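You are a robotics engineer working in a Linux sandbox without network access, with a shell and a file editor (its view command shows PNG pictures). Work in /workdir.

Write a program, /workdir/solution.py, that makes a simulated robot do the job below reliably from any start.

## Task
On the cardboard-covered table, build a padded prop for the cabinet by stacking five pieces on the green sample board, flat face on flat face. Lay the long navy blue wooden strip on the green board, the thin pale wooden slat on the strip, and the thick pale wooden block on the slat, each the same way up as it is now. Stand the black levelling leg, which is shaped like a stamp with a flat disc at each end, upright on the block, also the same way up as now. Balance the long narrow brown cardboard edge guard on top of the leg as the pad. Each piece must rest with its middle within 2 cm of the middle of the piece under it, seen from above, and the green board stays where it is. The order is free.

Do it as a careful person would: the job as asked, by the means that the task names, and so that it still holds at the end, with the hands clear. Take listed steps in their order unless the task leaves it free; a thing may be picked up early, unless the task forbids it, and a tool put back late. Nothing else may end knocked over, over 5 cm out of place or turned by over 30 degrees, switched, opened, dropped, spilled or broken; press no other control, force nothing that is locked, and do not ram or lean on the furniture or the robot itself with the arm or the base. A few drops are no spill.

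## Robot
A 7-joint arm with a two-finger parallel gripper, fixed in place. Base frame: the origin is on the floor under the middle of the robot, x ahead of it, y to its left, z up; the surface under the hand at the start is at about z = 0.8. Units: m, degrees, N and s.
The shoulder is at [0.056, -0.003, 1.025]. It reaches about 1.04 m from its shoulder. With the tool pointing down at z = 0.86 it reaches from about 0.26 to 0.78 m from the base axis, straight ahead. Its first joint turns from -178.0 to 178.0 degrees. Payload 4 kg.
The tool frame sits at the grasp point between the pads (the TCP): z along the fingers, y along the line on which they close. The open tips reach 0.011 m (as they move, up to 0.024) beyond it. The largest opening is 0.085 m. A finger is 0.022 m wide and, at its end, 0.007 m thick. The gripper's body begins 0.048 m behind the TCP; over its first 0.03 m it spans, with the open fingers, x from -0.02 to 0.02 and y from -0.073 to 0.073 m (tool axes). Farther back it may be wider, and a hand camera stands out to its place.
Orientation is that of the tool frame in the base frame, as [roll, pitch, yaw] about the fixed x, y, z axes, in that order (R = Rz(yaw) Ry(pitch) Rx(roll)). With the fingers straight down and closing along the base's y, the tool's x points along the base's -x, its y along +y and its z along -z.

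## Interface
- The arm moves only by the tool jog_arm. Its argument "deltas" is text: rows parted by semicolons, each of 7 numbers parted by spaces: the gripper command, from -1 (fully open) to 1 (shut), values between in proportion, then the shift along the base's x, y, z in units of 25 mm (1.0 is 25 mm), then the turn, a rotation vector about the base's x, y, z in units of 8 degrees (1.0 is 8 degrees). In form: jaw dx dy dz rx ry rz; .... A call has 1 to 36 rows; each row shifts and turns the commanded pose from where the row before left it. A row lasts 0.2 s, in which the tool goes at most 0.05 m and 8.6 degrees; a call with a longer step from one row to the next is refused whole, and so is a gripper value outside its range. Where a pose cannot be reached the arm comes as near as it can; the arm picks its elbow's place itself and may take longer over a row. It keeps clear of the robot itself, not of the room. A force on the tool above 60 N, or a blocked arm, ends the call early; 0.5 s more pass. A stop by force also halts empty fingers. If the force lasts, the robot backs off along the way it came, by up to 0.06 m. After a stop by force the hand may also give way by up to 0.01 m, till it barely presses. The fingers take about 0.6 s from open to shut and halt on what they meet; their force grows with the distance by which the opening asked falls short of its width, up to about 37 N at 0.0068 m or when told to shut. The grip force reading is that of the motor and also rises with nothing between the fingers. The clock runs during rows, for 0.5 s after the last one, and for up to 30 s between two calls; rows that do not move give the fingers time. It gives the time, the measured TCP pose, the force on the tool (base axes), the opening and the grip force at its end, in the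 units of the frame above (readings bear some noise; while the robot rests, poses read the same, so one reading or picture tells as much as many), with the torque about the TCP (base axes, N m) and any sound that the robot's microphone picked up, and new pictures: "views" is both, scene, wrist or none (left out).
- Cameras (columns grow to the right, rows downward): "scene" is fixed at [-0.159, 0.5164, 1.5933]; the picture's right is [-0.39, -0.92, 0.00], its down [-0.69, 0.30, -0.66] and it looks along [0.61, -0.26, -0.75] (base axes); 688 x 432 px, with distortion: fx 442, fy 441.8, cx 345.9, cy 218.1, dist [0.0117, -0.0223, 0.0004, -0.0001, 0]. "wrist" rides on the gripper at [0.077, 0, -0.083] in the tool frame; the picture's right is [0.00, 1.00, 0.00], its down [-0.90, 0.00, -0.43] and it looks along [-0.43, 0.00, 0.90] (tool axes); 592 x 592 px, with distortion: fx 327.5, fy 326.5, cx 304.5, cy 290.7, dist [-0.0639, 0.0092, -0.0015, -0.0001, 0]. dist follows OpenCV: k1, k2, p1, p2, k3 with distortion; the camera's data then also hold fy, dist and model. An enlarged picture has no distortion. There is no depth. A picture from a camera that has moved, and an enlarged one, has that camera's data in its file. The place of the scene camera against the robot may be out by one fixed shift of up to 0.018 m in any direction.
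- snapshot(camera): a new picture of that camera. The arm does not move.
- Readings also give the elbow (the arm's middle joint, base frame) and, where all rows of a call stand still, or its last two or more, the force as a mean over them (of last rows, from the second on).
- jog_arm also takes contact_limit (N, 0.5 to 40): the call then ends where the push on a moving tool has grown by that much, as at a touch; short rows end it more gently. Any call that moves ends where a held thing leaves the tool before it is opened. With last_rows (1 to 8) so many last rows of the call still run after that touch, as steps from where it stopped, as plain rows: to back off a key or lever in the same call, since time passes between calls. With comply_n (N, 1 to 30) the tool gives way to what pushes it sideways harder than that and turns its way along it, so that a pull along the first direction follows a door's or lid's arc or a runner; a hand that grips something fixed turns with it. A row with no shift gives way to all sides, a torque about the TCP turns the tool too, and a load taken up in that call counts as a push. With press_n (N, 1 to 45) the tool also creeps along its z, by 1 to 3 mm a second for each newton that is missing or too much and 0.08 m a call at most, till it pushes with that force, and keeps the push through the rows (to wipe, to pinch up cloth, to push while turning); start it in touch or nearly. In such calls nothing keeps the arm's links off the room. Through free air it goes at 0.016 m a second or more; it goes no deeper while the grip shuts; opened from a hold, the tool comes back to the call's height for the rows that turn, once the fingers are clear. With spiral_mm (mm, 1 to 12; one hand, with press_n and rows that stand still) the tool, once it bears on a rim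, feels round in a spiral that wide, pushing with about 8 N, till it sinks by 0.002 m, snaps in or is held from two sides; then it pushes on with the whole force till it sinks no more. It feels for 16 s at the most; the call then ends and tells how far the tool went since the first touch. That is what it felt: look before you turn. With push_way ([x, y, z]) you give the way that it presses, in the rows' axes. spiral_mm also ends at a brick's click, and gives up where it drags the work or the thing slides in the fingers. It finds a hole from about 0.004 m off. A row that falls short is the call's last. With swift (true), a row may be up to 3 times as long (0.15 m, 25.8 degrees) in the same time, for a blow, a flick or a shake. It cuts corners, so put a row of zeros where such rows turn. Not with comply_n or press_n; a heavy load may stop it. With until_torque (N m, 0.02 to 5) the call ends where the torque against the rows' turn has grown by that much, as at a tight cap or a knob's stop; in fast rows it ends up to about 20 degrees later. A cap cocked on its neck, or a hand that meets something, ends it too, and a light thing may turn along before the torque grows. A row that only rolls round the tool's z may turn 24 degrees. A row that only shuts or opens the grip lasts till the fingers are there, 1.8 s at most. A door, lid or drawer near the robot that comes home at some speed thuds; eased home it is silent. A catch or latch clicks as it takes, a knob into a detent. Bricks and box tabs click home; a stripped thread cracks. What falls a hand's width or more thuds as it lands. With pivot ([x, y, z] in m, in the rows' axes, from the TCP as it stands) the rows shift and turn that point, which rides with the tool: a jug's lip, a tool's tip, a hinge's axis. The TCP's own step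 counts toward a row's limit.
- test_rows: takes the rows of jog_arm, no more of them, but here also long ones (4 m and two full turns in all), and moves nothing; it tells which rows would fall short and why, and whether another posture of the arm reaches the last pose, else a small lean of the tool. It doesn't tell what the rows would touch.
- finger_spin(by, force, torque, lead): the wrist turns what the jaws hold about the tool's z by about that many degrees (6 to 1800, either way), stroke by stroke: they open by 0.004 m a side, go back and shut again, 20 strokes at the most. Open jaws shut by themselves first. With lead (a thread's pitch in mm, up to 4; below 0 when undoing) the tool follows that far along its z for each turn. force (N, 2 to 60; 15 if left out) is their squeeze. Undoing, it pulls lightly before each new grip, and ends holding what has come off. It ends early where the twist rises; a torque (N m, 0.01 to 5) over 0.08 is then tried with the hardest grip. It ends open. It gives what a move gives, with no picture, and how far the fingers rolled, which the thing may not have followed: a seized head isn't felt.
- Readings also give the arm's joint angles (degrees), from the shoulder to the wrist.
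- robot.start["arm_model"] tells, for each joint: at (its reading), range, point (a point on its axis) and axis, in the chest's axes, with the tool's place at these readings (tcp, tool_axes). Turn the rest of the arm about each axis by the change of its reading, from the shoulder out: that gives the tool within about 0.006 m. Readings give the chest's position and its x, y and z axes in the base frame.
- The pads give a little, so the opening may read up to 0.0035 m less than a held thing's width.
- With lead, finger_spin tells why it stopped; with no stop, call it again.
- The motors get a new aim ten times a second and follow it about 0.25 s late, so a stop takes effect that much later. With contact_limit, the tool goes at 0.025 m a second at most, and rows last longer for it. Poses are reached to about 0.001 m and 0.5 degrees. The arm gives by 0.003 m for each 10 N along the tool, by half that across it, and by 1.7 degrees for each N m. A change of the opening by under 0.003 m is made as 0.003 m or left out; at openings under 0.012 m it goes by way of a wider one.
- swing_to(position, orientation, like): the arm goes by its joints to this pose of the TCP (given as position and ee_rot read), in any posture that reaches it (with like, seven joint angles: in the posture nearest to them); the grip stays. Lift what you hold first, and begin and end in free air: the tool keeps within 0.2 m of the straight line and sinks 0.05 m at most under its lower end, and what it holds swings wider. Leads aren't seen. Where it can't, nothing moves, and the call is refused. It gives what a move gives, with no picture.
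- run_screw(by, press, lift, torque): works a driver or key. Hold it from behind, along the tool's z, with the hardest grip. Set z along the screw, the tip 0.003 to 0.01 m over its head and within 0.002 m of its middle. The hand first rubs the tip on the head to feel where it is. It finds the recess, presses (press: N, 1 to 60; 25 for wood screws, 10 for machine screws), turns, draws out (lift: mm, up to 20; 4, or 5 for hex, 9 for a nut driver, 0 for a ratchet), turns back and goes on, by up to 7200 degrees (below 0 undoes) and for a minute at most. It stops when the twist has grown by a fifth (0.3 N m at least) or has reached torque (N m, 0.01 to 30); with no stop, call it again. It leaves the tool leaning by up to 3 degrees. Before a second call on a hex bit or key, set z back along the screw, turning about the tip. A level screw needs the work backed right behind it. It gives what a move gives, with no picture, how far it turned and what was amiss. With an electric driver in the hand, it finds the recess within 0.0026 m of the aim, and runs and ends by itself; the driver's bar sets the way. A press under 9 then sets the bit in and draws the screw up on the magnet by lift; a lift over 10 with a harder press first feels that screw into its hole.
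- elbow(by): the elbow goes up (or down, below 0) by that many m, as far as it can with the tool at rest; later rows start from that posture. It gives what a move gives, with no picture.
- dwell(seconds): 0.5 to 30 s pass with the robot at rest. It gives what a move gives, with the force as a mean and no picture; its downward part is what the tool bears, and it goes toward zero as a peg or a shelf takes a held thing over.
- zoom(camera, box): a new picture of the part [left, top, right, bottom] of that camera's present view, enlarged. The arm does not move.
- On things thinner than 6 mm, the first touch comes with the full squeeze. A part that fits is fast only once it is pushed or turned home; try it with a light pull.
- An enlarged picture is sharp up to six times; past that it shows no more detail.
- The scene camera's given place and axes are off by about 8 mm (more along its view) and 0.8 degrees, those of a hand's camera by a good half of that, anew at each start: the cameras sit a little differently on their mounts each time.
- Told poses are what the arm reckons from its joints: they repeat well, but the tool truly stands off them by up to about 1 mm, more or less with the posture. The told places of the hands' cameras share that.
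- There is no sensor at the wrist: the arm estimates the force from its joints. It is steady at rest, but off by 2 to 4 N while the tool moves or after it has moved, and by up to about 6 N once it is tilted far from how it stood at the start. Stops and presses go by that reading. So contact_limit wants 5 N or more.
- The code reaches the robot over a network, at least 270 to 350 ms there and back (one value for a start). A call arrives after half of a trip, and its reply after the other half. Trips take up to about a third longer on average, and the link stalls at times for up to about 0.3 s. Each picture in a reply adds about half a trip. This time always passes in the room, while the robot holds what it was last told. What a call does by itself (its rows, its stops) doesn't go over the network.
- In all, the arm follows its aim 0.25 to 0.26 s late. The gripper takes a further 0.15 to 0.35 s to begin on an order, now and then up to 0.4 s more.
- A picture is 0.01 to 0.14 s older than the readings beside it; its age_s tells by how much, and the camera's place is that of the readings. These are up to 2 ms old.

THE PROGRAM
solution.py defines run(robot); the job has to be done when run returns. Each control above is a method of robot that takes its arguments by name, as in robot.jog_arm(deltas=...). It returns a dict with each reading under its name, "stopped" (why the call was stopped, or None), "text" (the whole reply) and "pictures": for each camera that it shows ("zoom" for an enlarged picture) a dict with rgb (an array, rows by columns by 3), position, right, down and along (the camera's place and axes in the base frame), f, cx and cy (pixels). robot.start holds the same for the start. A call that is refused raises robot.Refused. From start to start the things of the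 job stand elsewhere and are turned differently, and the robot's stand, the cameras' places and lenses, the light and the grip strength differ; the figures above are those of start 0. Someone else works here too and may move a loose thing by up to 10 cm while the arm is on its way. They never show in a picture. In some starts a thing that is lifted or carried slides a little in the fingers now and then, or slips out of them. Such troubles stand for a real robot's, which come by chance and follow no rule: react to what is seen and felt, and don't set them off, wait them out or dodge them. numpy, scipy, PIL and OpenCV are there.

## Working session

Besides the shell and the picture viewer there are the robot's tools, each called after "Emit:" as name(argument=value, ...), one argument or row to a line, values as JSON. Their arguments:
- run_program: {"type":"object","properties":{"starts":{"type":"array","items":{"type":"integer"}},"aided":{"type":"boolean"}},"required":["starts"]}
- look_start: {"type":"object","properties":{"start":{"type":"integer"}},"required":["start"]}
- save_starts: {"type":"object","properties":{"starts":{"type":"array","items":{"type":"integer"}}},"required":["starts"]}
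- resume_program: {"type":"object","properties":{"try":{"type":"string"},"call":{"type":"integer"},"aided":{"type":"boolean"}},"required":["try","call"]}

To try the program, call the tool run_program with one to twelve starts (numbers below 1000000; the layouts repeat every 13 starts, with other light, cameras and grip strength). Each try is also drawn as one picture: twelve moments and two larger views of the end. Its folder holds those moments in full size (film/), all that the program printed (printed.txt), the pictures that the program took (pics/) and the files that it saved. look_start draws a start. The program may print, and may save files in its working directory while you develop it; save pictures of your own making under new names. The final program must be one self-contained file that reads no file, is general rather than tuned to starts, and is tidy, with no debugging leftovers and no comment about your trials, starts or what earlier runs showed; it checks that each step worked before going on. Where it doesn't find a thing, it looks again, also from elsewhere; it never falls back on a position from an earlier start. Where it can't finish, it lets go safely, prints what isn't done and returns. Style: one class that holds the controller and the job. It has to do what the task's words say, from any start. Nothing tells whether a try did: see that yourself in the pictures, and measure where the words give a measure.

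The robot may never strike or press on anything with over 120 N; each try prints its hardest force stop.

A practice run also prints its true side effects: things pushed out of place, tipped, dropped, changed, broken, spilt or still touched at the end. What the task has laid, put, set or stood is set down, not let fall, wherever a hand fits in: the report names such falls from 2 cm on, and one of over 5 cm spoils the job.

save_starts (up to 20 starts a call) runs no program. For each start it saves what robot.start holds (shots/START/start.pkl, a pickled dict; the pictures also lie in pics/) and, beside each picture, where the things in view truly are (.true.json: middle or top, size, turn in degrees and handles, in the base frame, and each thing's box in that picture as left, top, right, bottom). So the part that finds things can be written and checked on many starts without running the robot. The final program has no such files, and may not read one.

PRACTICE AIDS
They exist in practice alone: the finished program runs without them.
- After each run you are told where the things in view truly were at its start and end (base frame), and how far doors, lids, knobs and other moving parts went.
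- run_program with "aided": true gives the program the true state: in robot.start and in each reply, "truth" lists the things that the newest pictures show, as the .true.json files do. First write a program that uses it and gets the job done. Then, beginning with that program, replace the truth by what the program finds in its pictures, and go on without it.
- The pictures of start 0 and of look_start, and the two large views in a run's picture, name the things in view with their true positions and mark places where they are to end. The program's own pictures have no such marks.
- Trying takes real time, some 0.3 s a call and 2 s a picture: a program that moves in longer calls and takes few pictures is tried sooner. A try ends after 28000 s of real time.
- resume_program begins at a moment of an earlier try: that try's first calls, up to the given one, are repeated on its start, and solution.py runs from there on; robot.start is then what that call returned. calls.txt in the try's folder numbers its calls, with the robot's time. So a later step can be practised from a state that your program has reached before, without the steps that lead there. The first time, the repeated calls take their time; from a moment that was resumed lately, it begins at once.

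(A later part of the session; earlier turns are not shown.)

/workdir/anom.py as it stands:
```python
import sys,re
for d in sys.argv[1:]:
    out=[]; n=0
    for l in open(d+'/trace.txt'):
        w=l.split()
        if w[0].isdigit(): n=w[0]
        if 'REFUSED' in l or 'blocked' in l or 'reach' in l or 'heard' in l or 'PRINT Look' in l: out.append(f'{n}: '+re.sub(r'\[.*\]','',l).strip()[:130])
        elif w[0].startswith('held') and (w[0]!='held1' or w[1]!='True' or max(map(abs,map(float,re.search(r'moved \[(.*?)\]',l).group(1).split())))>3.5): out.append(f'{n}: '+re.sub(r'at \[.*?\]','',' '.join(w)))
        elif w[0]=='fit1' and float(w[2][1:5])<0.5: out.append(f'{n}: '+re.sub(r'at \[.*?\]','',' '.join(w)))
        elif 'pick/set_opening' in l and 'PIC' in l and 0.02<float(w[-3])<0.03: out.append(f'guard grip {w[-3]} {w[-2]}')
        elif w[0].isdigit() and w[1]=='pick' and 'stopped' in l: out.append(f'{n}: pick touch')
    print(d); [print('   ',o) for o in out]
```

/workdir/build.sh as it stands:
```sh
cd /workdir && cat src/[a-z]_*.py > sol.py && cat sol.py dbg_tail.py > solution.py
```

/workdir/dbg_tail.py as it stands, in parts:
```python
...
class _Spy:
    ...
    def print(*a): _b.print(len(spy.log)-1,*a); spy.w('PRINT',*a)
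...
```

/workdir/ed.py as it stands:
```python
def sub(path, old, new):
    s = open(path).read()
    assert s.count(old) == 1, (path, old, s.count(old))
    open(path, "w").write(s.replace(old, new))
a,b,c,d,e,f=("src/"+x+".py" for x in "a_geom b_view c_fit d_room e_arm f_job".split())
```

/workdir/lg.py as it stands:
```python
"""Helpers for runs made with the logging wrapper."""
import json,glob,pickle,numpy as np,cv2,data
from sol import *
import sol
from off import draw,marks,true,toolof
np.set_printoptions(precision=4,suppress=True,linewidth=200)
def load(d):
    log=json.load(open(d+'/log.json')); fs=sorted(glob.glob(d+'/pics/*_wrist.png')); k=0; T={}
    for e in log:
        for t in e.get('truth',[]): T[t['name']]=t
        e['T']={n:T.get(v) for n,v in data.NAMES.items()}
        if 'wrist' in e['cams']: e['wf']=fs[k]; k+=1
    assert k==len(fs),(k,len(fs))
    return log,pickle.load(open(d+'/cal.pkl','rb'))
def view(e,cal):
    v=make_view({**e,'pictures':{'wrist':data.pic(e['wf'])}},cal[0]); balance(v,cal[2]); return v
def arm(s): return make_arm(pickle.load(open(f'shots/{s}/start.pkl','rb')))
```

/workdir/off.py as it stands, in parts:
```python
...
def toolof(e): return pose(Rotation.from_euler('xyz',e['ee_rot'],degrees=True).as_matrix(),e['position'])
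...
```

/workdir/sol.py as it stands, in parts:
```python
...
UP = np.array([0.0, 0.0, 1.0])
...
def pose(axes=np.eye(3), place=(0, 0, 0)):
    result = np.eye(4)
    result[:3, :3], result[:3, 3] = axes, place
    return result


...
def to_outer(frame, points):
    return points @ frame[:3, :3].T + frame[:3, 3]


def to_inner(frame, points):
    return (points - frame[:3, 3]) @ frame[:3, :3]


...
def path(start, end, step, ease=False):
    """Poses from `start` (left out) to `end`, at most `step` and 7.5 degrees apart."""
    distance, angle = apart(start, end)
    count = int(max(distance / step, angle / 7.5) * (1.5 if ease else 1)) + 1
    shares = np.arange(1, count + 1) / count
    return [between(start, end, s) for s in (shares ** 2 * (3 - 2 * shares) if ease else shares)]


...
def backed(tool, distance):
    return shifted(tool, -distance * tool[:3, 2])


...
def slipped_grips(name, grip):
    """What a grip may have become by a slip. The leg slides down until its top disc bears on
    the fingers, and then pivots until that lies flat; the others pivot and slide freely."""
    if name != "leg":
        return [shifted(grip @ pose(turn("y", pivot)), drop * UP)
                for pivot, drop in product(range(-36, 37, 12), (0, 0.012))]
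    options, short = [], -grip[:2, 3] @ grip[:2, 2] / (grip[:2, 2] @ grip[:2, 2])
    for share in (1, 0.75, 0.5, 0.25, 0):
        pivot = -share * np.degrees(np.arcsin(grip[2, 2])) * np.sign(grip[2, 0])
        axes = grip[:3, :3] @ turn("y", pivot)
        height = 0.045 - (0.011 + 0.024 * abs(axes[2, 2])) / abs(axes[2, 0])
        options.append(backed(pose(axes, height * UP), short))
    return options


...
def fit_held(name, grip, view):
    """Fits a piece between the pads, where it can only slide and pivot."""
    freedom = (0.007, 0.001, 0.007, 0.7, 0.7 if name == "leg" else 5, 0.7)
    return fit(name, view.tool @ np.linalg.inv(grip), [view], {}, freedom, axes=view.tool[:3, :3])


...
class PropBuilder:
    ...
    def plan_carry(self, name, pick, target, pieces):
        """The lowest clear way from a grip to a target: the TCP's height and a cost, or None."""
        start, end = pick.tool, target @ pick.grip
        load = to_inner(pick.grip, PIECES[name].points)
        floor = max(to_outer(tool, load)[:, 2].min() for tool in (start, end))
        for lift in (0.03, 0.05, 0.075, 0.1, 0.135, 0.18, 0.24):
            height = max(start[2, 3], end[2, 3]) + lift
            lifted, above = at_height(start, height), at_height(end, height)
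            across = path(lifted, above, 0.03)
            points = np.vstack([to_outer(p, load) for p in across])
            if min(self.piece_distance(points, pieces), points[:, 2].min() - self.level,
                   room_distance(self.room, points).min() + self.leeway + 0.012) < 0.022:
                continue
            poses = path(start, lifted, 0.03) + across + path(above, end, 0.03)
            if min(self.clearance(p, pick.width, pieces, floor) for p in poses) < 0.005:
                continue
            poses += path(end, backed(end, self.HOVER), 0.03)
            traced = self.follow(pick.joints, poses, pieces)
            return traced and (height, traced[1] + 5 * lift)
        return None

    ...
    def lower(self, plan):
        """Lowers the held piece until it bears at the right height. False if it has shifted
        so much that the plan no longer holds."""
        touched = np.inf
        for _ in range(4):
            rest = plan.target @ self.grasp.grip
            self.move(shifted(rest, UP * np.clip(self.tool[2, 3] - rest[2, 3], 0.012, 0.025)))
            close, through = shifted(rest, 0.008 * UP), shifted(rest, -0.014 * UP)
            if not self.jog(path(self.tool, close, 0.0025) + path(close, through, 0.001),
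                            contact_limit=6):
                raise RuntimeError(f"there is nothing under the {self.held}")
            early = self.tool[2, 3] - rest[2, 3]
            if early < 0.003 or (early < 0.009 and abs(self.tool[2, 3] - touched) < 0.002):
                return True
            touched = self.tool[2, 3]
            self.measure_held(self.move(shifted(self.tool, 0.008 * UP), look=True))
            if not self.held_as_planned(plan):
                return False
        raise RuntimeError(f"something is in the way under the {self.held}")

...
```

```bash
cd /workdir && OMP_NUM_THREADS=1 python3 t20.py runs/024_start119 leg 89,90,94 0.55 2>&1 | tail -5; sh cut.sh 024_start121 62 76; sh cut.sh 022_start130 60 67;  sh cut.sh 022_start135 68 76; cat src/c_fit.py
```

```text
62 pick/approach/swing 167.3 [0.4544 0.3831 1.1299] [179.6 -66.0 56.7] J [27 4 -5 123 65 -24 -52] F [-3.1 2.9 -1.6] 0.0699 0.1 
63 pick/approach/set_opening 168.7 [0.4542 0.3834 1.1298] [179.6 -66.0 56.7] J [27 4 -5 123 65 -24 -52] F [-3.0 2.8 -1.4] 0.0852 0.0 
64 pick/approach/move/glide 171.6 [0.5331 0.4334 0.912] [-178.9 -66.2 55.4] J [36 42 6 121 31 -53 -14] F [-1.3 3.3 0.2] 0.0852 0.1 PIC
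 fit1 leg m0.93/0.98 s20/20 at [0.5872 0.5143 0.8533] tilt 0.2 moved [0.2 0.2 0.2] err [-0.8 0.3 -1.7] 0
65 pick/approach/move/glide 173.2 [0.5537 0.4644 0.896] [179.9 -66.3 56.0] J [38 46 6 115 28 -50 -14] F [-1.6 2.9 -0.4] 0.0852 0.0 PIC
 fit1 leg m0.96/0.99 s23/23 at [0.5874 0.5142 0.8533] tilt 0.2 moved [ 0.2 -0.1 0.1] err [-0.6 0.2 -1.7] 0
66 pick/approach/move/glide 174.7 [0.5544 0.4639 0.8964] [179.6 -66.0 56.6] J [38 46 5 115 29 -50 -14] F [-3.1 2.6 -0.8] 0.0852 0.0 
67 pick 178.8 [0.5835 0.5085 0.8718] [-179.9 -66.4 56.2] J [40 52 5 105 28 -46 -16] F [-3.3 3.3 -0.8] 0.0852 0.0 
68 pick/set_opening 181.3 [0.5834 0.5084 0.8721] [-180.0 -66.4 56.3] J [40 52 5 105 28 -46 -16] F [-3.4 3.6 -0.8] 0.0364 33.7 PIC
69 carry/move/glide 183.8 [0.5841 0.5085 1.0087] [-180.0 -66.4 56.2] J [36 36 -1 102 39 -29 -27] F [-2.6 3.9 -5.0] 0.0352 33.7 PIC
 held6 True leg m0.89/1.00 s4/4 at [0.5803 0.5028 0.9746] tilt 23.6 moved [ -7.7 -11.5 -15.3] err [ 1.3 1.8 -4.4] 22
PRINT Looking again: the leg has shifted too far in the fingers.
70 clear_hand/glide 185.5 [0.584 0.5085 1.0082] [-180.0 -66.4 56.2] J [36 36 -1 102 39 -29 -27] F [-2.7 3.7 -4.9] 0.0352 33.9 
71 clear_hand/glide 186.7 [0.5843 0.5097 1.0089] [-180.0 -66.4 56.2] J [36 36 -1 102 40 -28 -27] F [-1.6 3.2 -3.9] 0.0352 34.1 
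72 clear_hand/glide 188.4 [0.5844 0.5092 0.9319] [-179.4 -65.8 55.8] J [39 44 4 104 33 -38 -21] F [-2.3 3.5 -0.5] 0.0352 34.5 
73 clear_hand 193.8 [0.5844 0.5098 0.8944] [-179.3 -66.0 55.7] J [40 49 4 104 30 -43 -18] F [-0.5 3.4 0.5] 0.0352 34.7 stopped in row 23: touch
74 clear_hand/let_go/set_opening 195.4 [0.5843 0.5098 0.8942] [-179.3 -66.0 55.7] J [40 49 4 104 30 -43 -18] F [-0.1 3.4 -0.8] 0.0449 0.1 
75 clear_hand/let_go 197.3 [0.5844 0.5086 0.8848] [-179.3 -66.0 55.7] J [40 50 5 104 29 -44 -17] F [-1.7 3.5 -0.5] 0.0449 0.1 
60 pick/approach/move 166.0 [0.5486 0.5002 0.8973] [-179.3 -66.1 41.4] J [44 46 -5 112 -9 -46 7] F [-2.1 0.9 0.5] 0.0851 0.1 
61 pick 170.2 [0.5902 0.5361 0.8731] [-179.3 -66.1 41.9] J [44 53 -5 101 -8 -41 8] F [-2.7 0.8 0.4] 0.0851 0.1 
62 pick/set_opening 172.9 [0.5905 0.5365 0.8735] [-179.4 -66.1 41.9] J [44 53 -5 101 -8 -40 8] F [-3.2 0.9 1.1] 0.0368 41.6 PIC
63 carry/move 175.4 [0.5883 0.5357 1.0079] [-179.3 -65.9 41.9] J [45 37 -2 99 -12 -23 11] F [-4.4 -1.9 -0.9] 0.0 32.2 PIC
PRINT Looking again: the leg slipped out of the fingers.
64 clear_hand/let_go/set_opening 178.2 [0.588 0.5356 1.0087] [-179.2 -65.8 41.7] J [45 37 -2 99 -12 -22 11] F [-2.3 0.3 -0.1] 0.0849 0.0 heard: thud 
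65 clear_hand 180.7 [0.5431 0.4932 1.0376] [-179.3 -66.3 41.8] J [45 28 -3 110 -13 -25 10] F [-2.3 1.0 0.8] 0.0849 0.0 
66 take_stock/tour/swing/rise 182.9 [0.4444 0.3931 1.13] [-179.3 -66.2 41.9] J [49 2 0 125 -22 -14 18] F [-2.4 1.0 0.3] 0.0849 0.2 
68 pick 192.8 [0.5881 0.5703 0.8724] [-179.7 -65.7 43.6] J [51 54 3 96 -6 -36 0] F [-0.4 0.9 -1.2] 0.0852 0.1 
69 pick/set_opening 194.6 [0.5881 0.5703 0.8729] [-179.7 -65.7 43.6] J [51 54 3 96 -6 -36 0] F [-0.3 0.8 -1.1] 0.036 39.0 PIC
70 carry/move 197.0 [0.5882 0.5706 1.0086] [-179.7 -65.8 43.6] J [52 39 5 94 -8 -19 3] F [-0.6 -0.4 -0.2] 0.0348 40.1 PIC
 held6 True leg m0.68/1.00 s1/1 at [0.5817 0.5644 0.9738] tilt 24.2 moved [-11. -10.6 -15.7] err [ 2.7 2.4 -4.2] 26
PLAN leg: leg(r0.78 yaw-3 lean66 > r0.40 yaw81 lean90 z0.908 up0.03 c0.0/0.6)
71 carry/move 198.7 [0.588 0.5707 1.0385] [-179.6 -65.8 43.6] J [53 37 6 92 -9 -14 3] F [-0.1 0.5 0.2] 0.0348 39.5 PIC
 held1 True leg m0.65/1.00 s1/1 at [0.5815 0.5645 1.0039] tilt 24.2 moved [0. 0. 0.2] err [ 2.5 1.5 -4.1] 26
72 carry/move 203.8 [0.3294 0.2945 1.0377] [-92.3 -89.7 40.7] J [-17 54 -37 102 132 -84 -41] F [-1.6 2.4 -2.9] 0.0348 39.9 PIC
 held1 True leg m0.77/1.00 s2/2 at [0.3258 0.2992 1.0031] tilt 0.2 moved [0.2 0.1 0.7] err [-2.2 3.2 -2.9] 2
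73 lower/move 205.2 [0.3281 0.2946 1.0187] [-21.8 -89.8 -29.9] J [-17 57 -36 102 133 -83 -39] F [-0.5 1.3 -2.4] 0.0348 39.8 
74 lower 209.7 [0.3275 0.2948 0.9943] [68.6 -90.0 -120.3] J [-16 59 -35 102 134 -81 -36] F [-1.4 0.9 -0.2] 0.0348 39.6 stopped in row 19: touch
75 let_go/set_opening 211.3 [0.3275 0.2948 0.9942] [-115.8 -89.9 64.1] J [-16 59 -35 102 134 -81 -36] F [-1.3 1.0 -1.9] 0.0456 0.1 

# ---------------------------------------------------------------- finding and measuring

EDGE_ROUNDING = 0.0004


def outline(name, frame, view, others):
    """Points on the piece's outline that the view shows, and their outward normals."""
    piece = PIECES[name]
    eye = to_inner(frame, view.camera[:3, 3])
    points, normals = [], []
    for part in piece.parts:
        facing = part.normals @ eye > part.offsets
        facing[piece.bare_faces] = False
        a, b, f, g = part.edges[facing[part.edges[:, 2]] != facing[part.edges[:, 3]]].T
        start, along = part.corners[a], part.corners[b] - part.corners[a]
        normal = unit(np.cross(along, start - eye))
        inward = part.middles[np.where(facing[f], f, g)] - start
        normal *= -np.sign((normal * inward).sum(1, keepdims=True))
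        count = np.maximum(1, (np.linalg.norm(along, axis=1) / 0.004).astype(int))
        edge = np.repeat(np.arange(len(a)), count)
        share = (np.arange(len(edge)) - (np.cumsum(count) - count)[edge] + 0.5) / count[edge]
        point, normal = start[edge] + share[:, None] * along[edge], normal[edge]
        rest = [p for p in piece.parts if p is not part]
        bare = np.isinf(first_hit(rest, eye, point + 0.002 * normal - eye))
        points.append(point[bare])
        normals.append(normal[bare])
    points, normals = to_outer(frame, np.vstack(points)), np.vstack(normals) @ frame[:3, :3].T
    shown = np.ones(len(points), bool)
    for side in (-0.002, 0.001):
        shown &= in_sight(view, points + side * normals, others)
    return points[shown], normals[shown]


def in_sight(view, points, others):
    """Which points lie in the picture, hidden neither by the hand nor by other pieces."""
    if not len(points):
        return np.zeros(0, bool)
    seen = sample(view.free, project(view, points)[None])[0] > 0.99
    nearest = 1 - 0.005 / np.linalg.norm(points - view.camera[:3, 3], axis=1)
    for name, frame in others.items():
        eye = to_inner(frame, view.camera[:3, 3])
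        seen &= first_hit(PIECES[name].parts, eye, to_inner(frame, points) - eye) > nearest
    return seen


def find_edges(name, view, points, normals, reach):
    """For outline points: the distance out to the pictured edge (nan if there is none),
    and the size of a pixel there."""
    pixels = project(view, points)
    across = (project(view, points + 0.001 * normals) - pixels) / 0.001
    scale = np.linalg.norm(across, axis=1)
    span = np.clip(reach * scale, 2.5, 45)
    steps = np.arange(-int(span.max()) - 5, int(span.max()) + 6)
    lines = pixels[:, None] + steps[:, None] * unit(across)[:, None]
    colour = sample(view.colour, lines)
    like = ndimage.uniform_filter1d(likeness(name, colour), 3, axis=1)
    rgb = np.exp(colour[..., :1] + np.concatenate([0 * colour[..., :1], colour[..., 1:]], -1))
    change = rgb[:, 2:] - rgb[:, :-2]
    slope = np.linalg.norm(change - 0.6 * change.mean(-1, keepdims=True), axis=-1)
    before, here, after = slope[:, 2:-4], slope[:, 3:-3], slope[:, 4:-2]
    contrast = here / rgb[:, 4:-4].mean(-1)
    steps = steps[4:-4]
    score = (contrast / (contrast + 0.08) * like[:, 1:-7] * (1 - 0.85 * like[:, 7:-1])
             * (1 - 0.5 * (steps / span[:, None]) ** 2)
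             * ((here >= before) & (here > after) & (np.abs(steps) <= span[:, None])
                & (sample(view.free, lines)[:, 4:-4] > 0.99)))
    best = np.arange(len(points)), score.argmax(1)
    peak = 0.5 * (before - after)[best] / np.minimum((before - 2 * here + after)[best], -1e-6)
    offset = (steps[best[1]] + peak) / scale + EDGE_ROUNDING
    return np.where(score[best] > 0.1, offset, np.nan), 1 / scale


def fit(name, guess, views, others, freedom, reach=0.014, axes=np.eye(3)):
    """Fits the piece's outline to the views.

    `freedom` is how far the pose may stray from the guess: three shifts (m) along `axes`
    and three turns (degrees) about them. In the result, `overall` is the share of the
    visible outline that lies on pictured edges, and `match` is that share in the level
    direction where it is least. `visible` and `support` count the outline points that
    could, and that do, pin the piece down in its worst direction.
    """
    spread = np.r_[freedom[:3], np.radians(freedom[3:])]
    prior = np.kron(np.eye(2), axes.T) / spread[:, None]
    frame = guess
    for span in (reach, reach, reach / 2, reach / 4, 0.002, 0.001):
        rows = []
        for view in views:
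            points, normals = outline(name, frame, view, others)
            if len(points):
                offset, pixel = find_edges(name, view, points, normals, span)
                rows.append(np.c_[normals, np.cross(points - frame[:3, 3], normals), offset, pixel])
        if not rows:
            return SimpleNamespace(frame=guess, overall=0, match=0, support=0, visible=0)
        rows = np.vstack(rows)
        found = np.isfinite(rows[:, 6])
        slopes, offset, noise = rows[found, :6], rows[found, 6], 0.0005 + 0.6 * rows[found, 7]
        strayed = np.concatenate(difference(guess, frame))
        step = np.zeros(6)
        for tolerance in (span, span / 2, span / 4, span / 8, 0):
            left = (offset - slopes @ step) / np.maximum(tolerance, 1.5 * noise)
            weight = 0.1 / noise ** 2 / (1 + left ** 2)
            step = np.linalg.solve(slopes.T * weight @ slopes + prior.T @ prior,
                                   slopes.T @ (weight * offset) - prior.T @ prior @ strayed)
        frame = pose(rotation(step[3:]) @ frame[:3, :3], frame[:3, 3] + step[:3])
    good = np.abs(offset - slopes @ step) < 2 * noise
    ways = np.array([direction(heading(frame[:3, 0]) + a) for a in range(0, 180, 30)])
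    visible = ((rows[:, :3] @ ways.T) ** 2).sum(0)
    matched = ((slopes[good, :3] @ ways.T) ** 2).sum(0)
    return SimpleNamespace(frame=frame, overall=good.sum() / len(rows),
                           match=(matched / (visible + 0.5)).min(),
                           support=matched.min(), visible=visible.min())


def fit_held(name, grip, view):
    """Fits a piece between the pads, where it can only slide and pivot."""
    freedom = (0.007, 0.001, 0.007, 0.7, 0.7 if name == "leg" else 5, 0.7)
    return fit(name, view.tool @ np.linalg.inv(grip), [view], {}, freedom, axes=view.tool[:3, :3])


def agrees(found):
    """Whether a fit to one close view, which may show little of the piece, bears the pose out."""
    if found.visible < 2:
        return found.overall > 0.5
    return found.match > (0.15 if found.overall > 0.9 else 0.4)


def cross_shown(frame, views, others):
    """How much darker the middle of the block's top face is than the rest of that face, where
    the block bears a cross; nan if no view shows the face."""
    steps = np.arange(-0.016, 0.0161, 0.001)
    spots = np.stack(np.meshgrid(steps, steps, PIECES["block"].size[2] / 2), -1)[:, :, 0]
    middle, points = np.abs(spots[..., :2]).max(-1) < 0.007, to_outer(frame, spots)
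    darkness = [np.nan]
    for view in views:
        facing = unit(view.camera[:3, 3] - frame[:3, 3]) @ frame[:3, 2] > 0.5
        if facing and in_sight(view, points.reshape(-1, 3), others).all():
            light = sample(view.colour, project(view, points))[..., 0]
            darkness.append(np.median(light) - np.percentile(light[middle], 5))
    return np.fmax.reduce(darkness)


def candidates(name, views, axes, level, middle, radius, count=3):
    """Likely poses of a piece that rests at `level` with these axes, turned any way."""
    cell, piece = 0.004, PIECES[name]
    grid = np.stack(np.meshgrid(*[np.arange(-radius - 0.15, radius + 0.15, cell)] * 2,
                                indexing="ij"), -1) + middle[:2]
    half = int((max(piece.size) / 2 + 0.03) / cell)
    patch = np.stack(np.meshgrid(*[np.arange(-half, half + 1) * cell] * 2, indexing="ij"), -1)
    base = resting(name, axes, (0, 0), level)
    heights = [to_outer(base, part.corners).mean(0)[2] for part in piece.parts]
    heights = heights if np.ptp(heights) > 0.02 else [np.mean(heights)]
    slices = []
    for z in heights:
        total, seen = 0, 1e-6
        for view in views:
            pixels = project(view, np.dstack([grid, np.full(grid.shape[:2], z)]))
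            free = sample(view.free, pixels)
            total = total + free * likeness(name, sample(view.colour, pixels))
            seen = seen + free
        slices.append((total / seen).astype(np.float32))
    yaws = [0] if len(heights) > 1 else np.arange(0, 360 if name == "leg" else 180, 6)
    scores = np.zeros((len(yaws), *grid.shape[:2]), np.float32)
    for score, yaw in zip(scores, yaws):
        frame = pose(turn("z", yaw)) @ base
        for z, picture in zip(heights, slices):
            inside = distance_to(piece.parts, to_inner(
                frame, np.dstack([patch, np.full(patch.shape[:2], z)]))) < 0
            away = ndimage.distance_transform_edt(~inside) * cell
            ring = (away > 0.006) & (away < 0.022)
            score += cv2.filter2D(picture, -1, inside / inside.sum() - ring / ring.sum())
    best = scores.max(0) / len(heights) * (np.linalg.norm(grid - middle[:2], axis=2) < radius)
    found = []
    while len(found) < count and best.max() > 0.25:
        i = np.unravel_index(best.argmax(), best.shape)
        yaw = yaws[scores[:, i[0], i[1]].argmax()]
        found.append(resting(name, turn("z", yaw) @ axes, grid[i], level))
        best[np.linalg.norm(grid - grid[i], axis=2) < 0.03] = 0
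    return found
```

View /workdir/v/t20.png

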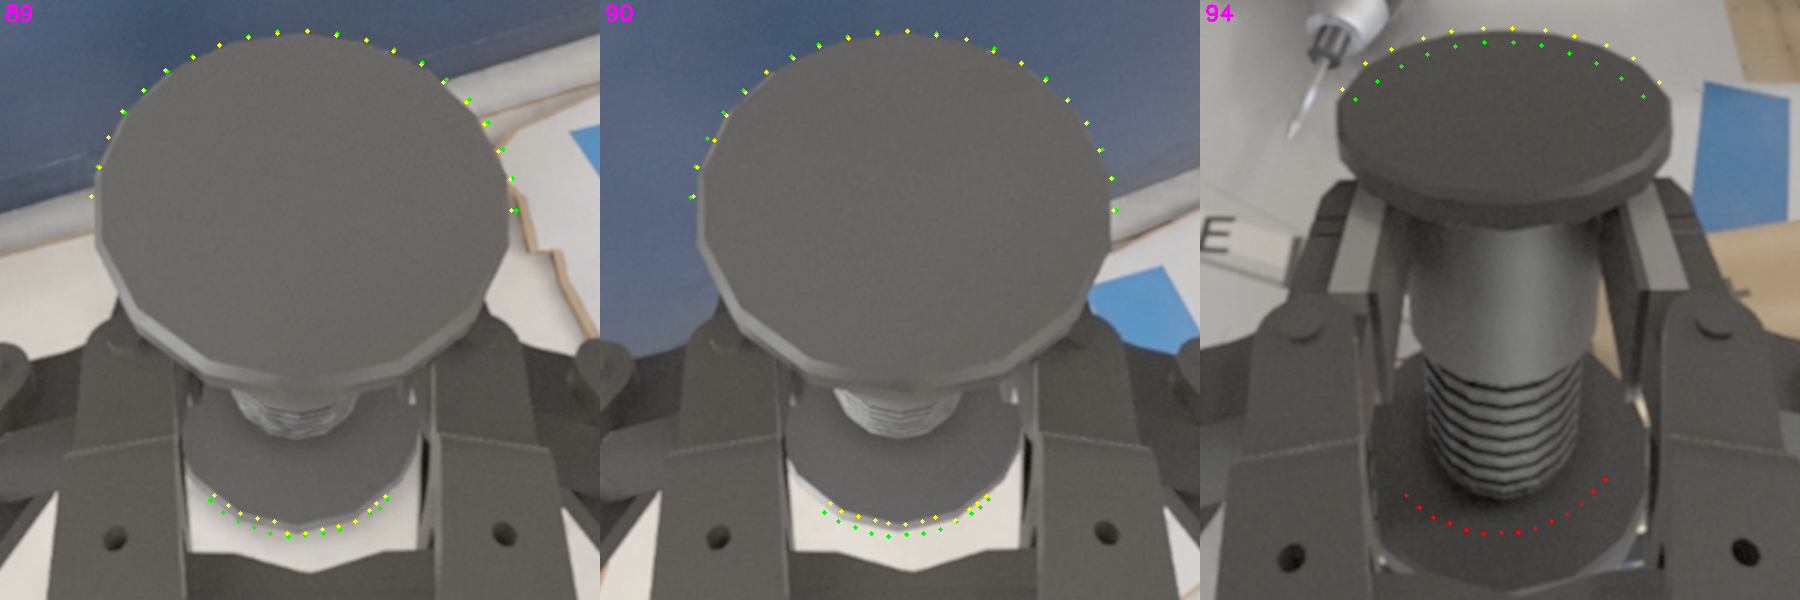

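```bash
cd /workdir && cat > t27.py <<'EOF'
from lg import *
import os,sys
cases=[]
for d in sorted(glob.glob('runs/01[1-9]_*')+glob.glob('runs/02*')):
    if not os.path.exists(d+'/log.json'): continue
    try: L,cal=load(d)
    except Exception as e: continue
    base=None
    for e in L:
        if e['grasp_force']<3 or e['grip_width']<0.02: base=None; continue
        T={t['name']:t for t in e.get('truth',[])}; t=T.get('levelling leg')
        if not t or 'wf' not in e: continue
        tool=toolof(e)
        if np.linalg.norm(np.array(t['centre'])-tool[:3,3])>0.06: continue
        if base is None:
            base=np.linalg.inv(pose(np.eye(3),t['centre']))@tool if t['tilt']<3 and 'set_opening' in e['tag'] else False
            continue
        if base is False: continue
        moved=np.linalg.norm((tool@np.linalg.inv(base))[:3,3]-t['centre'])
        cases.append((d,e,cal,base,t,moved))
pickle.dump(cases,open('v/legheld.pkl','wb'))
print(len(cases),sum(c[-1]>0.004 for c in cases))
for d,e,cal,base,t,moved in cases:
    if moved>0.004:
        v=view(e,cal); loc=to_inner(v.tool,np.array(t['centre']))
        fits=[fit_held('leg',g,v) for g in [base]+slipped_grips('leg',base)+[backed(slipped_grips('leg',base)[k],x) for k,x in((0,0.01),(0,0.02),(1,0.012),(2,0.012))]]
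        print(d[5:],e['n'],'true',(loc*1000).round(),t['tilt'])
        print('    '+' | '.join('%.2f/%.2f v%.0f e%.0f t%.0f'%(f.match,f.overall,f.visible,1000*np.linalg.norm(f.frame[:3,3]-t['centre']),np.degrees(np.arccos(f.frame[2,2]))) for f in fits))
EOF
OMP_NUM_THREADS=1 python3 t27.py; cat src/b_view.py | sed -n 1,70p
```

```text
144 14
011_start18 60 true [-19.   0.  15.] 1
    0.84/0.90 v9 e3 t0 | 0.47/0.61 v7 e6 t24 | 0.53/0.67 v10 e5 t18 | 0.54/0.76 v10 e17 t12 | 0.56/0.73 v10 e11 t6 | 0.94/1.00 v8 e3 t0 | 0.34/0.55 v10 e10 t24 | 0.41/0.70 v13 e30 t24 | 0.53/0.81 v12 e25 t18 | 0.56/0.79 v10 e20 t12
011_start18 61 true [-19.  -0.  15.] 1
    0.88/0.94 v9 e3 t0 | 0.29/0.48 v8 e5 t24 | 0.48/0.67 v10 e5 t18 | 0.57/0.76 v11 e18 t12 | 0.51/0.71 v11 e12 t6 | 0.94/1.00 v8 e4 t0 | 0.24/0.45 v11 e10 t24 | 0.42/0.72 v13 e31 t24 | 0.47/0.75 v12 e25 t18 | 0.60/0.82 v11 e20 t12
021_start120 76 true [-27.  -0.  14.] 10
    0.40/0.59 v6 e5 t0 | 0.42/0.55 v7 e3 t24 | 0.55/0.75 v6 e2 t18 | 0.74/0.90 v6 e2 t12 | 0.92/1.00 v5 e3 t6 | 0.18/0.34 v7 e2 t0 | 0.52/0.64 v8 e3 t24 | 0.41/0.66 v9 e14 t24 | 0.59/0.81 v6 e8 t18 | 0.93/1.00 v7 e6 t12
021_start120 77 true [-27.  -0.  14.] 4
    0.48/0.68 v6 e5 t6 | 0.54/0.70 v6 e3 t18 | 0.57/0.80 v5 e2 t12 | 0.69/0.86 v6 e2 t6 | 0.66/0.85 v6 e3 t0 | 0.34/0.58 v8 e2 t6 | 0.32/0.60 v7 e5 t18 | 0.48/0.71 v9 e16 t18 | 0.68/0.86 v6 e10 t12 | 0.88/0.95 v7 e5 t6
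021_start120 80 true [-27.   0.  14.] 4
    0.38/0.62 v6 e6 t6 | 0.48/0.65 v6 e3 t18 | 0.44/0.70 v5 e2 t12 | 0.71/0.90 v5 e2 t6 | 0.70/0.89 v5 e3 t0 | 0.37/0.62 v8 e1 t6 | 0.36/0.64 v7 e6 t18 | 0.51/0.70 v9 e15 t18 | 0.69/0.85 v5 e10 t12 | 0.92/1.00 v6 e5 t6
022_start132 86 true [-27.  -0.  13.] 12
    0.00/0.06 v10 e6 t0 | 0.51/0.73 v7 e2 t24 | 0.74/0.90 v6 e1 t18 | 0.83/0.92 v7 e3 t12 | 0.60/0.88 v7 e3 t6 | 0.10/0.21 v7 e11 t0 | 0.52/0.72 v8 e7 t24 | 0.50/0.72 v11 e16 t24 | 0.76/0.88 v8 e10 t18 | 0.08/0.18 v9 e11 t12
022_start132 87 true [-27.  -0.  13.] 12
    0.15/0.15 v10 e10 t0 | 0.47/0.70 v7 e2 t24 | 0.74/0.90 v6 e1 t18 | 0.83/0.92 v7 e3 t12 | 0.53/0.84 v7 e3 t6 | 0.26/0.34 v7 e13 t0 | 0.50/0.69 v9 e8 t24 | 0.60/0.76 v12 e16 t24 | 0.76/0.88 v8 e11 t18 | 0.02/0.09 v10 e21 t12
022_start132 88 true [-28.   0.  13.] 1
    0.19/0.42 v8 e6 t12 | 0.76/0.86 v5 e1 t12 | 0.61/0.81 v4 e0 t6 | 0.58/0.83 v7 e2 t0 | 0.65/0.79 v7 e5 t6 | 0.08/0.23 v7 e11 t12 | 0.67/0.82 v4 e4 t12 | 0.52/0.77 v9 e14 t12 | 0.67/0.81 v7 e8 t6 | 0.63/0.81 v8 e3 t0
022_start135 70 true [-33.  -0.   1.] 26
    0.27/0.40 v7 e20 t0 | 0.68/1.00 v1 e5 t24 | 0.62/1.00 v1 e7 t18 | 0.56/0.67 v1 e8 t12 | 0.31/0.44 v5 e17 t6 | 0.27/0.36 v5 e14 t0 | 0.68/1.00 v1 e14 t24 | 0.18/0.31 v8 e23 t24 | 0.51/0.91 v1 e17 t18 | 0.15/0.27 v7 e24 t12
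022_start135 71 true [-33.  -1.   2.] 26
    0.34/0.48 v5 e18 t0 | 0.65/1.00 v1 e5 t24 | 0.63/1.00 v1 e7 t18 | 0.57/0.78 v1 e8 t12 | 0.29/0.38 v5 e15 t6 | 0.38/0.48 v5 e14 t0 | 0.68/1.00 v1 e14 t24 | 0.16/0.30 v9 e24 t24 | 0.20/0.30 v5 e20 t18 | 0.33/0.36 v5 e23 t12
022_start135 72 true [-32.   0.   2.] 2
    0.13/0.27 v9 e29 t24 | 0.77/1.00 v2 e5 t0 | 0.57/1.00 v1 e7 t6 | 0.46/0.67 v1 e8 t12 | 0.18/0.47 v3 e9 t18 | 0.09/0.21 v4 e8 t24 | 0.38/0.92 v1 e14 t0 | 0.27/0.79 v2 e23 t0 | 0.35/0.67 v2 e17 t6 | 0.21/0.47 v3 e18 t12
024_start119 94 true [-33.  -1.  27.] 24
    0.26/0.61 v6 e21 t0 | 0.09/0.48 v7 e19 t24 | 0.12/0.52 v7 e17 t18 | 0.23/0.60 v6 e16 t12 | 0.49/0.73 v7 e15 t6 | 0.23/0.38 v7 e16 t0 | 0.14/0.57 v8 e9 t24 | 0.79/0.92 v8 e1 t24 | 0.46/0.72 v9 e3 t18 | 0.46/0.72 v9 e7 t12
024_start121 69 true [-31.  -0.   4.] 22
    0.16/0.34 v7 e18 t0 | 0.90/1.00 v4 e5 t24 | 0.58/0.81 v4 e5 t18 | 0.16/0.29 v6 e19 t12 | 0.22/0.35 v5 e13 t6 | 0.31/0.44 v5 e17 t0 | 0.17/0.25 v9 e15 t24 | 0.19/0.35 v10 e34 t24 | 0.20/0.33 v9 e27 t18 | 0.22/0.39 v6 e22 t12
024_start121 94 true [-17.  -0.  14.] 1
    0.84/0.94 v10 e3 t0 | 0.35/0.43 v9 e5 t24 | 0.31/0.48 v10 e5 t18 | 0.43/0.62 v12 e16 t12 | 0.55/0.79 v10 e10 t6 | 0.88/0.97 v10 e3 t0 | 0.31/0.41 v11 e5 t24 | 0.34/0.60 v14 e27 t24 | 0.39/0.64 v13 e23 t18 | 0.49/0.74 v13 e17 t12


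# ---------------------------------------------------------------- pictures

def make_view(reading, mount):
    """A hand-camera picture with its camera model and a mask of what the hand hides."""
    picture, tool = reading["pictures"]["wrist"], tool_pose(reading)
    lens = np.array([[picture["f"], 0, picture["cx"]],
                     [0, picture.get("fy", picture["f"]), picture["cy"]], [0, 0, 1.0]])
    told = pose(np.column_stack([picture[k] for k in ("right", "down", "along")]),
                picture["position"])
    light = np.log(cv2.GaussianBlur(picture["rgb"].astype(np.float32), (0, 0), 0.7) + 12)
    red, green, blue = cv2.split(light)
    view = SimpleNamespace(
        rgb=picture["rgb"], raw=cv2.merge([green, red - green, blue - green]), colour=None,
        lens=lens, dist=np.array(picture.get("dist", np.zeros(5)), float),
        told=told, camera=told @ mount, tool=tool)
    rows, columns = green.shape
    coarse = np.stack(np.meshgrid(np.arange(1.5, columns, 4), np.arange(1.5, rows, 4)), -1)
    view.coarse_rays = rays_of(view, coarse.reshape(-1, 2)).reshape(*coarse.shape[:2], 3)
    view.free = 1 - covered(view, gripper(reading["grip_width"]), tool, 5)
    return view


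def rays_of(view, pixels):
    """Rays through pixels, in the camera's frame."""
    flat = cv2.undistortPoints(np.asarray(pixels, float)[:, None], view.lens, view.dist)[:, 0]
    return np.c_[flat, np.ones(len(flat))]


def project(view, points):
    """Pixels of points in the base frame; far outside the picture where not in view."""
    local = to_inner(view.camera, points)
    x, y = (local[..., i] / np.maximum(local[..., 2], 1e-6) for i in (0, 1))
    r2 = np.minimum(x * x + y * y, 3.0)
    k1, k2, p1, p2 = view.dist[:4]
    radial = 1 + r2 * (k1 + r2 * k2)
    u = x * radial + 2 * p1 * x * y + p2 * (r2 + 2 * x * x)
    v = y * radial + 2 * p2 * x * y + p1 * (r2 + 2 * y * y)
    pixels = np.stack([u, v], -1) * view.lens[[0, 1], [0, 1]] + view.lens[:2, 2]
    pixels[r2 >= 3.0] = -1000
    return pixels


def sample(image, pixels):
    """The image at an array of pixels with two leading axes; zero outside."""
    return cv2.remap(image, pixels.astype(np.float32), None, cv2.INTER_LINEAR)


def covered(view, parts, frame, margin):
    """Mask of the pixels that a solid covers, widened by `margin` coarse cells."""
    camera = np.linalg.inv(frame) @ view.camera
    hit = first_hit(parts, camera[:3, 3], view.coarse_rays.reshape(-1, 3) @ camera[:3, :3].T)
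    mask = np.isfinite(hit).reshape(view.coarse_rays.shape[:2]).astype(np.float32)
    mask = cv2.dilate(mask, np.ones((margin, margin), np.uint8))
    return cv2.resize(mask, view.rgb.shape[1::-1], interpolation=cv2.INTER_NEAREST)


def table_tint(views):
    """Tint of the light, as the commonest chroma among the bright pixels."""
    chroma = []
    for view in views:
        raw, free = view.raw[::4, ::4].reshape(-1, 3), view.free[::4, ::4].ravel() > 0
        raw = raw[free & (raw[:, 0] > 4.2) & (raw[:, 0] < 5.45)]
        chroma.append(raw[:, 1:])
    chroma = np.vstack(chroma)
    counts, a, b = np.histogram2d(*chroma.T, 60, [(-0.3, 0.3)] * 2)
    i, j = np.unravel_index(ndimage.gaussian_filter(counts, 1).argmax(), counts.shape)
    return np.median(chroma[np.abs(chroma - (a[i], b[j])).max(1) < 0.04], 0)
```

```bash
cd /workdir && cat > v/e4.py <<'EOF'
import sys; sys.path.insert(0,'/workdir')
from ed import *
sub(a,'''    """What a grip may have become by a slip. The leg slides down until its top disc bears on
    the fingers, and then pivots until that lies flat; the others pivot and slide freely."""
''','''    """What a grip may have become by a slip. The leg slides down until its top disc bears on
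    the fingers, pivots until that lies flat, and then slides towards the fingertips; the
    others pivot and slide freely."""
''')
sub(a,'''        options.append(backed(pose(axes, height * UP), short))
    return options
''','''        options.append(backed(pose(axes, height * UP), short))
    return options + [backed(options[0], 0.02)]
''')
sub(f,'''            points = np.vstack([to_outer(p, load) for p in across])
''','''            points = np.vstack([to_outer(p, load) for p in across])
            if name == "leg":  # after a slip it hangs lower, by its top disc
                points = np.vstack([points, points - 0.025 * UP])
''')
sub(f,'''np.clip(self.tool[2, 3] - rest[2, 3], 0.012, 0.025)''','''np.clip(self.tool[2, 3] - rest[2, 3], 0.012, 0.045)''')
EOF
python3 v/e4.py && sh build.sh && awk 'length>100' sol.py; (OMP_NUM_THREADS=1 python3 t6.py 0 1 2 3 4 5 6 > v/plan_after_a.txt & OMP_NUM_THREADS=1 python3 t6.py 7 8 9 10 11 12 > v/plan_after_b.txt; wait);  cat v/plan_after_a.txt v/plan_after_b.txt | grep "leg\|NO"
cat > t28.py <<'EOF'
import json,sys,glob
for d in sorted(glob.glob(sys.argv[1])):
    L=json.load(open(d+'/log.json'))
    lo=min(L,key=lambda e:e['elbow'][2])
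    f=max(L,key=lambda e:sum(x*x for x in e['ft_force']))
    print(d[5:],'lowest elbow',lo['elbow'],lo['n'],lo['tag'],[round(x) for x in lo['joint angles']],'elbow calls',[e['n'] for e in L if 'keep_elbow' in e['tag']],'maxF',f['ft_force'],f['n'])
EOF
python3 t28.py 'runs/024*'; python3 anom.py runs/024_* | cut -c1-170
```

```text
   leg(r0.76 yaw12 lean66 > r0.38 yaw100 lean66 z0.91 up0.05 c0.5/2.7) 4.1 s
   leg(r0.81 yaw12 lean66 > r0.40 yaw78 lean66 z0.91 up0.05 c0.8/1.8) 1.3 s
   leg(r0.73 yaw-18 lean66 > r0.42 yaw-71 lean66 z0.91 up0.05 c0.5/1.2) 1.0 s
   leg(r0.79 yaw12 lean66 > r0.45 yaw86 lean66 z0.91 up0.05 c0.3/1.4) 1.5 s
   leg(r0.73 yaw12 lean66 > r0.35 yaw88 lean66 z0.91 up0.05 c0.4/1.3) 1.4 s
   leg(r0.78 yaw27 lean66 > r0.40 yaw66 lean66 z0.91 up0.05 c0.7/1.1) 1.2 s
   leg(r0.68 yaw27 lean66 > r0.51 yaw57 lean66 z0.91 up0.05 c0.7/1.0) 0.5 s
   leg(r0.74 yaw12 lean66 > r0.38 yaw73 lean66 z0.91 up0.05 c0.4/1.1) 1.0 s
   leg(r0.80 yaw12 lean66 > r0.40 yaw86 lean66 z0.91 up0.05 c0.3/1.4) 1.3 s
   leg(r0.74 yaw27 lean58 > r0.36 yaw69 lean58 z0.91 up0.05 c1.1/1.5) 1.2 s
   leg(r0.77 yaw-19 lean66 > r0.42 yaw-90 lean66 z0.91 up0.05 c0.3/1.7) 3.0 s
   leg(r0.77 yaw12 lean66 > r0.42 yaw87 lean66 z0.91 up0.05 c0.3/1.4) 1.8 s
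   leg(r0.73 yaw12 lean66 > r0.36 yaw85 lean66 z0.91 up0.05 c0.4/1.2) 1.4 s
024_start116 lowest elbow [0.2992, 0.229, 1.2839] 64 pick/set_opening [45, 52, 5, 105, 27, -46, -15] elbow calls [] maxF [-2.5, 0.8, 3.8] 33
024_start117 lowest elbow [0.317, 0.217, 1.278] 69 pick [41, 53, 5, 100, 30, -42, -19] elbow calls [] maxF [0.7, -3.9, 6.4] 77
024_start118 lowest elbow [0.3731, 0.165, 1.2521] 15 pick [29, 57, 2, 56, -2, 66, -72] elbow calls [] maxF [-3.6, -3.9, 1.7] 82
024_start119 lowest elbow [0.3791, 0.1369, 1.2631] 36 pick [24, 56, 0, 60, 0, 64, -69] elbow calls [] maxF [0.4, 0.4, -2.6] 39
024_start120 lowest elbow [0.2121, 0.316, 1.2569] 81 pick [65, 57, -2, 90, -44, -40, 26] elbow calls [] maxF [-3.3, 0.0, 3.6] 89
024_start121 lowest elbow [0.4049, 0.1069, 1.241] 15 pick [18, 59, -2, 54, -12, 74, -60] elbow calls [] maxF [-2.6, 3.9, -5.0] 69
024_start122 lowest elbow [0.3759, 0.182, 1.2341] 21 pick [31, 60, 1, 50, -1, 70, -75] elbow calls [] maxF [1.5, -4.0, -0.1] 66
024_start126 lowest elbow [0.3691, 0.143, 1.272] 15 pick/set_opening [26, 54, 1, 64, -2, 63, -69] elbow calls [] maxF [-0.9, 2.8, 3.0] 62
024_start127 lowest elbow [0.362, 0.197, 1.242] 23 pick [34, 59, 2, 52, -2, 69, -77] elbow calls [] maxF [-4.6, 3.1, -2.0] 85
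024_start128 lowest elbow [0.3931, 0.158, 1.2269] 31 pick [26, 61, -1, 48, 1, 71, 108] elbow calls [] maxF [-1.5, -1.3, 4.9] 50
runs/024_start116
    81: fit1 guard m0.14/0.85 s1/9  tilt 0.2 moved [-11.2 -5.9 0.8] err [ 0.4 33.7 -2.3] 0
    81: PRINT Looking again: the guard is not where it was.
    94: fit1 guard m0.00/1.00 s0/0  tilt 0.2 moved [-0.4 1.9 0.7] err [-1.6 2.4 -2. ] 0
    guard grip 0.0276 11.9
    98: held15 True guard m0.00/0.94 s0/0  tilt 0.4 moved [-0. 0. -0.] err [-0.7 2.6 -1.8] 0
    99: held15 True guard m0.00/0.98 s0/0  tilt 0.3 moved [-0.3 -0.1 -0.2] err [-0.8 2.8 -1.4] 0
    100: held15 True guard m0.00/0.98 s0/0  tilt 0.7 moved [0.1 0. 0.4] err [-1. 2.9 -1.6] 1
runs/024_start117
    25: held15 True strip m0.70/0.63 s18/20  tilt 0.1 moved [ 0.1 -0.2 0.1] err [0.3 0.2 0. ] 0
    guard grip 0.0276 25.1
    92: held15 True guard m0.00/0.93 s0/0  tilt 0.8 moved [ 0. -0. -0.5] err [ 0.7 -1.6 -0.6] 1
runs/024_start118
    17: held15 True strip m0.70/0.63 s18/22  tilt 0.1 moved [0. 0.1 0.4] err [-0.3 0.1 -0.2] 0
    19: held15 True strip m0.74/0.76 s20/21  tilt 0.3 moved [-0. -0.5 0.3] err [-0.7 -0.2 0.1] 0
    51: PRINT Looking again: the block slipped out of the fingers.
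    guard grip 0.0275 19.2
    103: held15 True guard m0.00/0.93 s0/0  tilt 0.3 moved [ 0.3 0. -0.1] err [ 0.6 -1.4 0.1] 0
    104: held15 True guard m0.00/0.97 s0/0  tilt 0.3 moved [-0.2 -0. 0.2] err [-0.2 -0.8 0.1] 0
runs/024_start119
    24: held1 True block m0.98/1.00 s22/22  tilt 0.2 moved [ 0.4 0.2 -5.3] err [-0.7 0.9 -2.1] 0
    38: held15 True strip m0.71/0.78 s19/19  tilt 0.2 moved [-0.2 0.1 -0.3] err [-0.4 0.6 -1.4] 0
    60: held1 True slat m0.98/1.00 s26/26  tilt 0.0 moved [-0.3 0.4 -5.8] err [-0.1 0.8 -0.4] 90
    94: held6 True leg m0.49/0.73 s4/7  tilt 6.0 moved [-3.6 4. -9.5] err [-6.9 5.8 11.9] 24
    96: 96 lower 263.2  0.0352 32.8  heard: thud, thud
    96: PRINT Looking again: there is nothing under the leg.
    98: 98 clear_hand/glide 267.4  0.0089 2.4 stopped in row 10: the held thing left the tool; the commanded pose is now the measured one 
    98: PRINT Looking again: the leg slipped out of the fingers.
runs/024_start120
    36: held15 True strip m0.76/0.79 s20/22  tilt 0.4 moved [ 0.1 0.2 -6.8] err [-0.5 0.1 0.1] 0
    guard grip 0.0275 14.7
    104: 104 carry/move/glide 274.6  0.0224 0.2 stopped in row 9: the held thing left the tool; the commanded pose is now the measured one 
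    104: PRINT Looking again: the guard slipped out of the fingers.
    guard grip 0.0275 14.7
    120: held15 True guard m0.00/0.96 s0/0  tilt 0.5 moved [ 0.1 0. -0.2] err [ 0. -0.4 -0.6] 0
    121: held15 True guard m0.00/1.00 s0/0  tilt 0.3 moved [-0.1 -0. -0.1] err [-0.3 -0.2 -1.2] 0
runs/024_start121
    17: held15 True strip m0.47/0.48 s18/19  tilt 0.1 moved [-0.1 0.3 -0.1] err [-1. 0.6 -0.7] 0
    20: held15 True strip m0.46/0.56 s19/19  tilt 0.2 moved [0.5 0.6 0.1] err [-1. -0.5 0.1] 0
    69: held6 True leg m0.89/1.00 s4/4  tilt 23.6 moved [ -7.7 -11.5 -15.3] err [ 1.3 1.8 -4.4] 22
    69: PRINT Looking again: the leg has shifted too far in the fingers.
    94: held1 True leg m0.84/0.94 s10/10  tilt 0.1 moved [-0.3 1.2 -4.9] err [ 0.3 0.6 -2.4] 1
    107: fit1 guard m0.00/0.97 s0/0  tilt 0.0 moved [0.3 0.2 0.6] err [-1.2 -0.4 -0.8] 0
    guard grip 0.0276 14.2
    111: held15 True guard m0.00/0.95 s0/0  tilt 0.4 moved [-0. -0. 0.2] err [-0.1 0.5 -0.6] 0
    112: held15 True guard m0.00/0.98 s0/0  tilt 0.5 moved [0.1 0. 0.1] err [-0.1 0.1 0.2] 0
runs/024_start122
    58: held1 True block m0.87/0.95 s21/23  tilt 0.3 moved [-0.2 -0.2 -5. ] err [-0.7 0. 0.6] 1
    guard grip 0.0276 21.7
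    92: PRINT Looking again: the guard slipped out of the fingers.
    106: fit1 guard m0.00/1.00 s0/0  tilt 0.2 moved [ 0.3 -1. 0.5] err [-0.7 -1.2 0.8] 0
    guard grip 0.0276 21.0
    110: held15 True guard m0.00/1.00 s0/0  tilt 0.2 moved [ 0. 0. -0.1] err [ 0.6 -1.2 0.9] 0
    111: held15 True guard m0.00/1.00 s0/0  tilt 0.2 moved [-0. -0. -0.1] err [ 0.5 -1.1 0.9] 0
runs/024_start126
    18: held1 True strip m0.97/1.00 s19/19  tilt 0.1 moved [ 0.5 -0.2 -6. ] err [ 1.1 -0.4 -0.5] 0
    guard grip 0.0276 15.5
    86: held15 True guard m0.00/1.00 s0/0  tilt 0.4 moved [ 0.1 0. -0.2] err [ 0.2 -1.9 -0.1] 0
    87: held15 True guard m0.00/1.00 s0/0  tilt 0.6 moved [0. 0. 0.1] err [ 0.3 -1.4 -0.8] 1
runs/024_start127
    25: held15 True strip m0.73/0.71 s20/22  tilt 0.1 moved [ 0. -0.3 -0. ] err [ 0.3 -0.3 1.5] 0
    guard grip 0.0277 15.2
    98: held15 True guard m0.00/0.97 s0/0  tilt 0.4 moved [ 0.1 -0. -0.2] err [ 0.5 -2.1 0.4] 0
    99: held15 True guard m0.00/1.00 s0/0  tilt 0.3 moved [ 0.2 0. -0.1] err [ 1.3 -1.7 0.2] 0
runs/024_start128
    100: fit1 guard m0.00/1.00 s0/0  tilt 0.1 moved [ 0.2 -0.5 0.5] err [ 1. -0.7 -0.4] 0
    guard grip 0.0275 20.1
    104: held15 True guard m0.00/1.00 s0/0  tilt 0.2 moved [-0.3 0. 0.2] err [ 0.3 -0.6 0.5] 0
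    105: held15 True guard m0.00/1.00 s0/0  tilt 0.6 moved [ 0.1 -0. -0.5] err [ 0.4 -0.9 -0.4] 0
```

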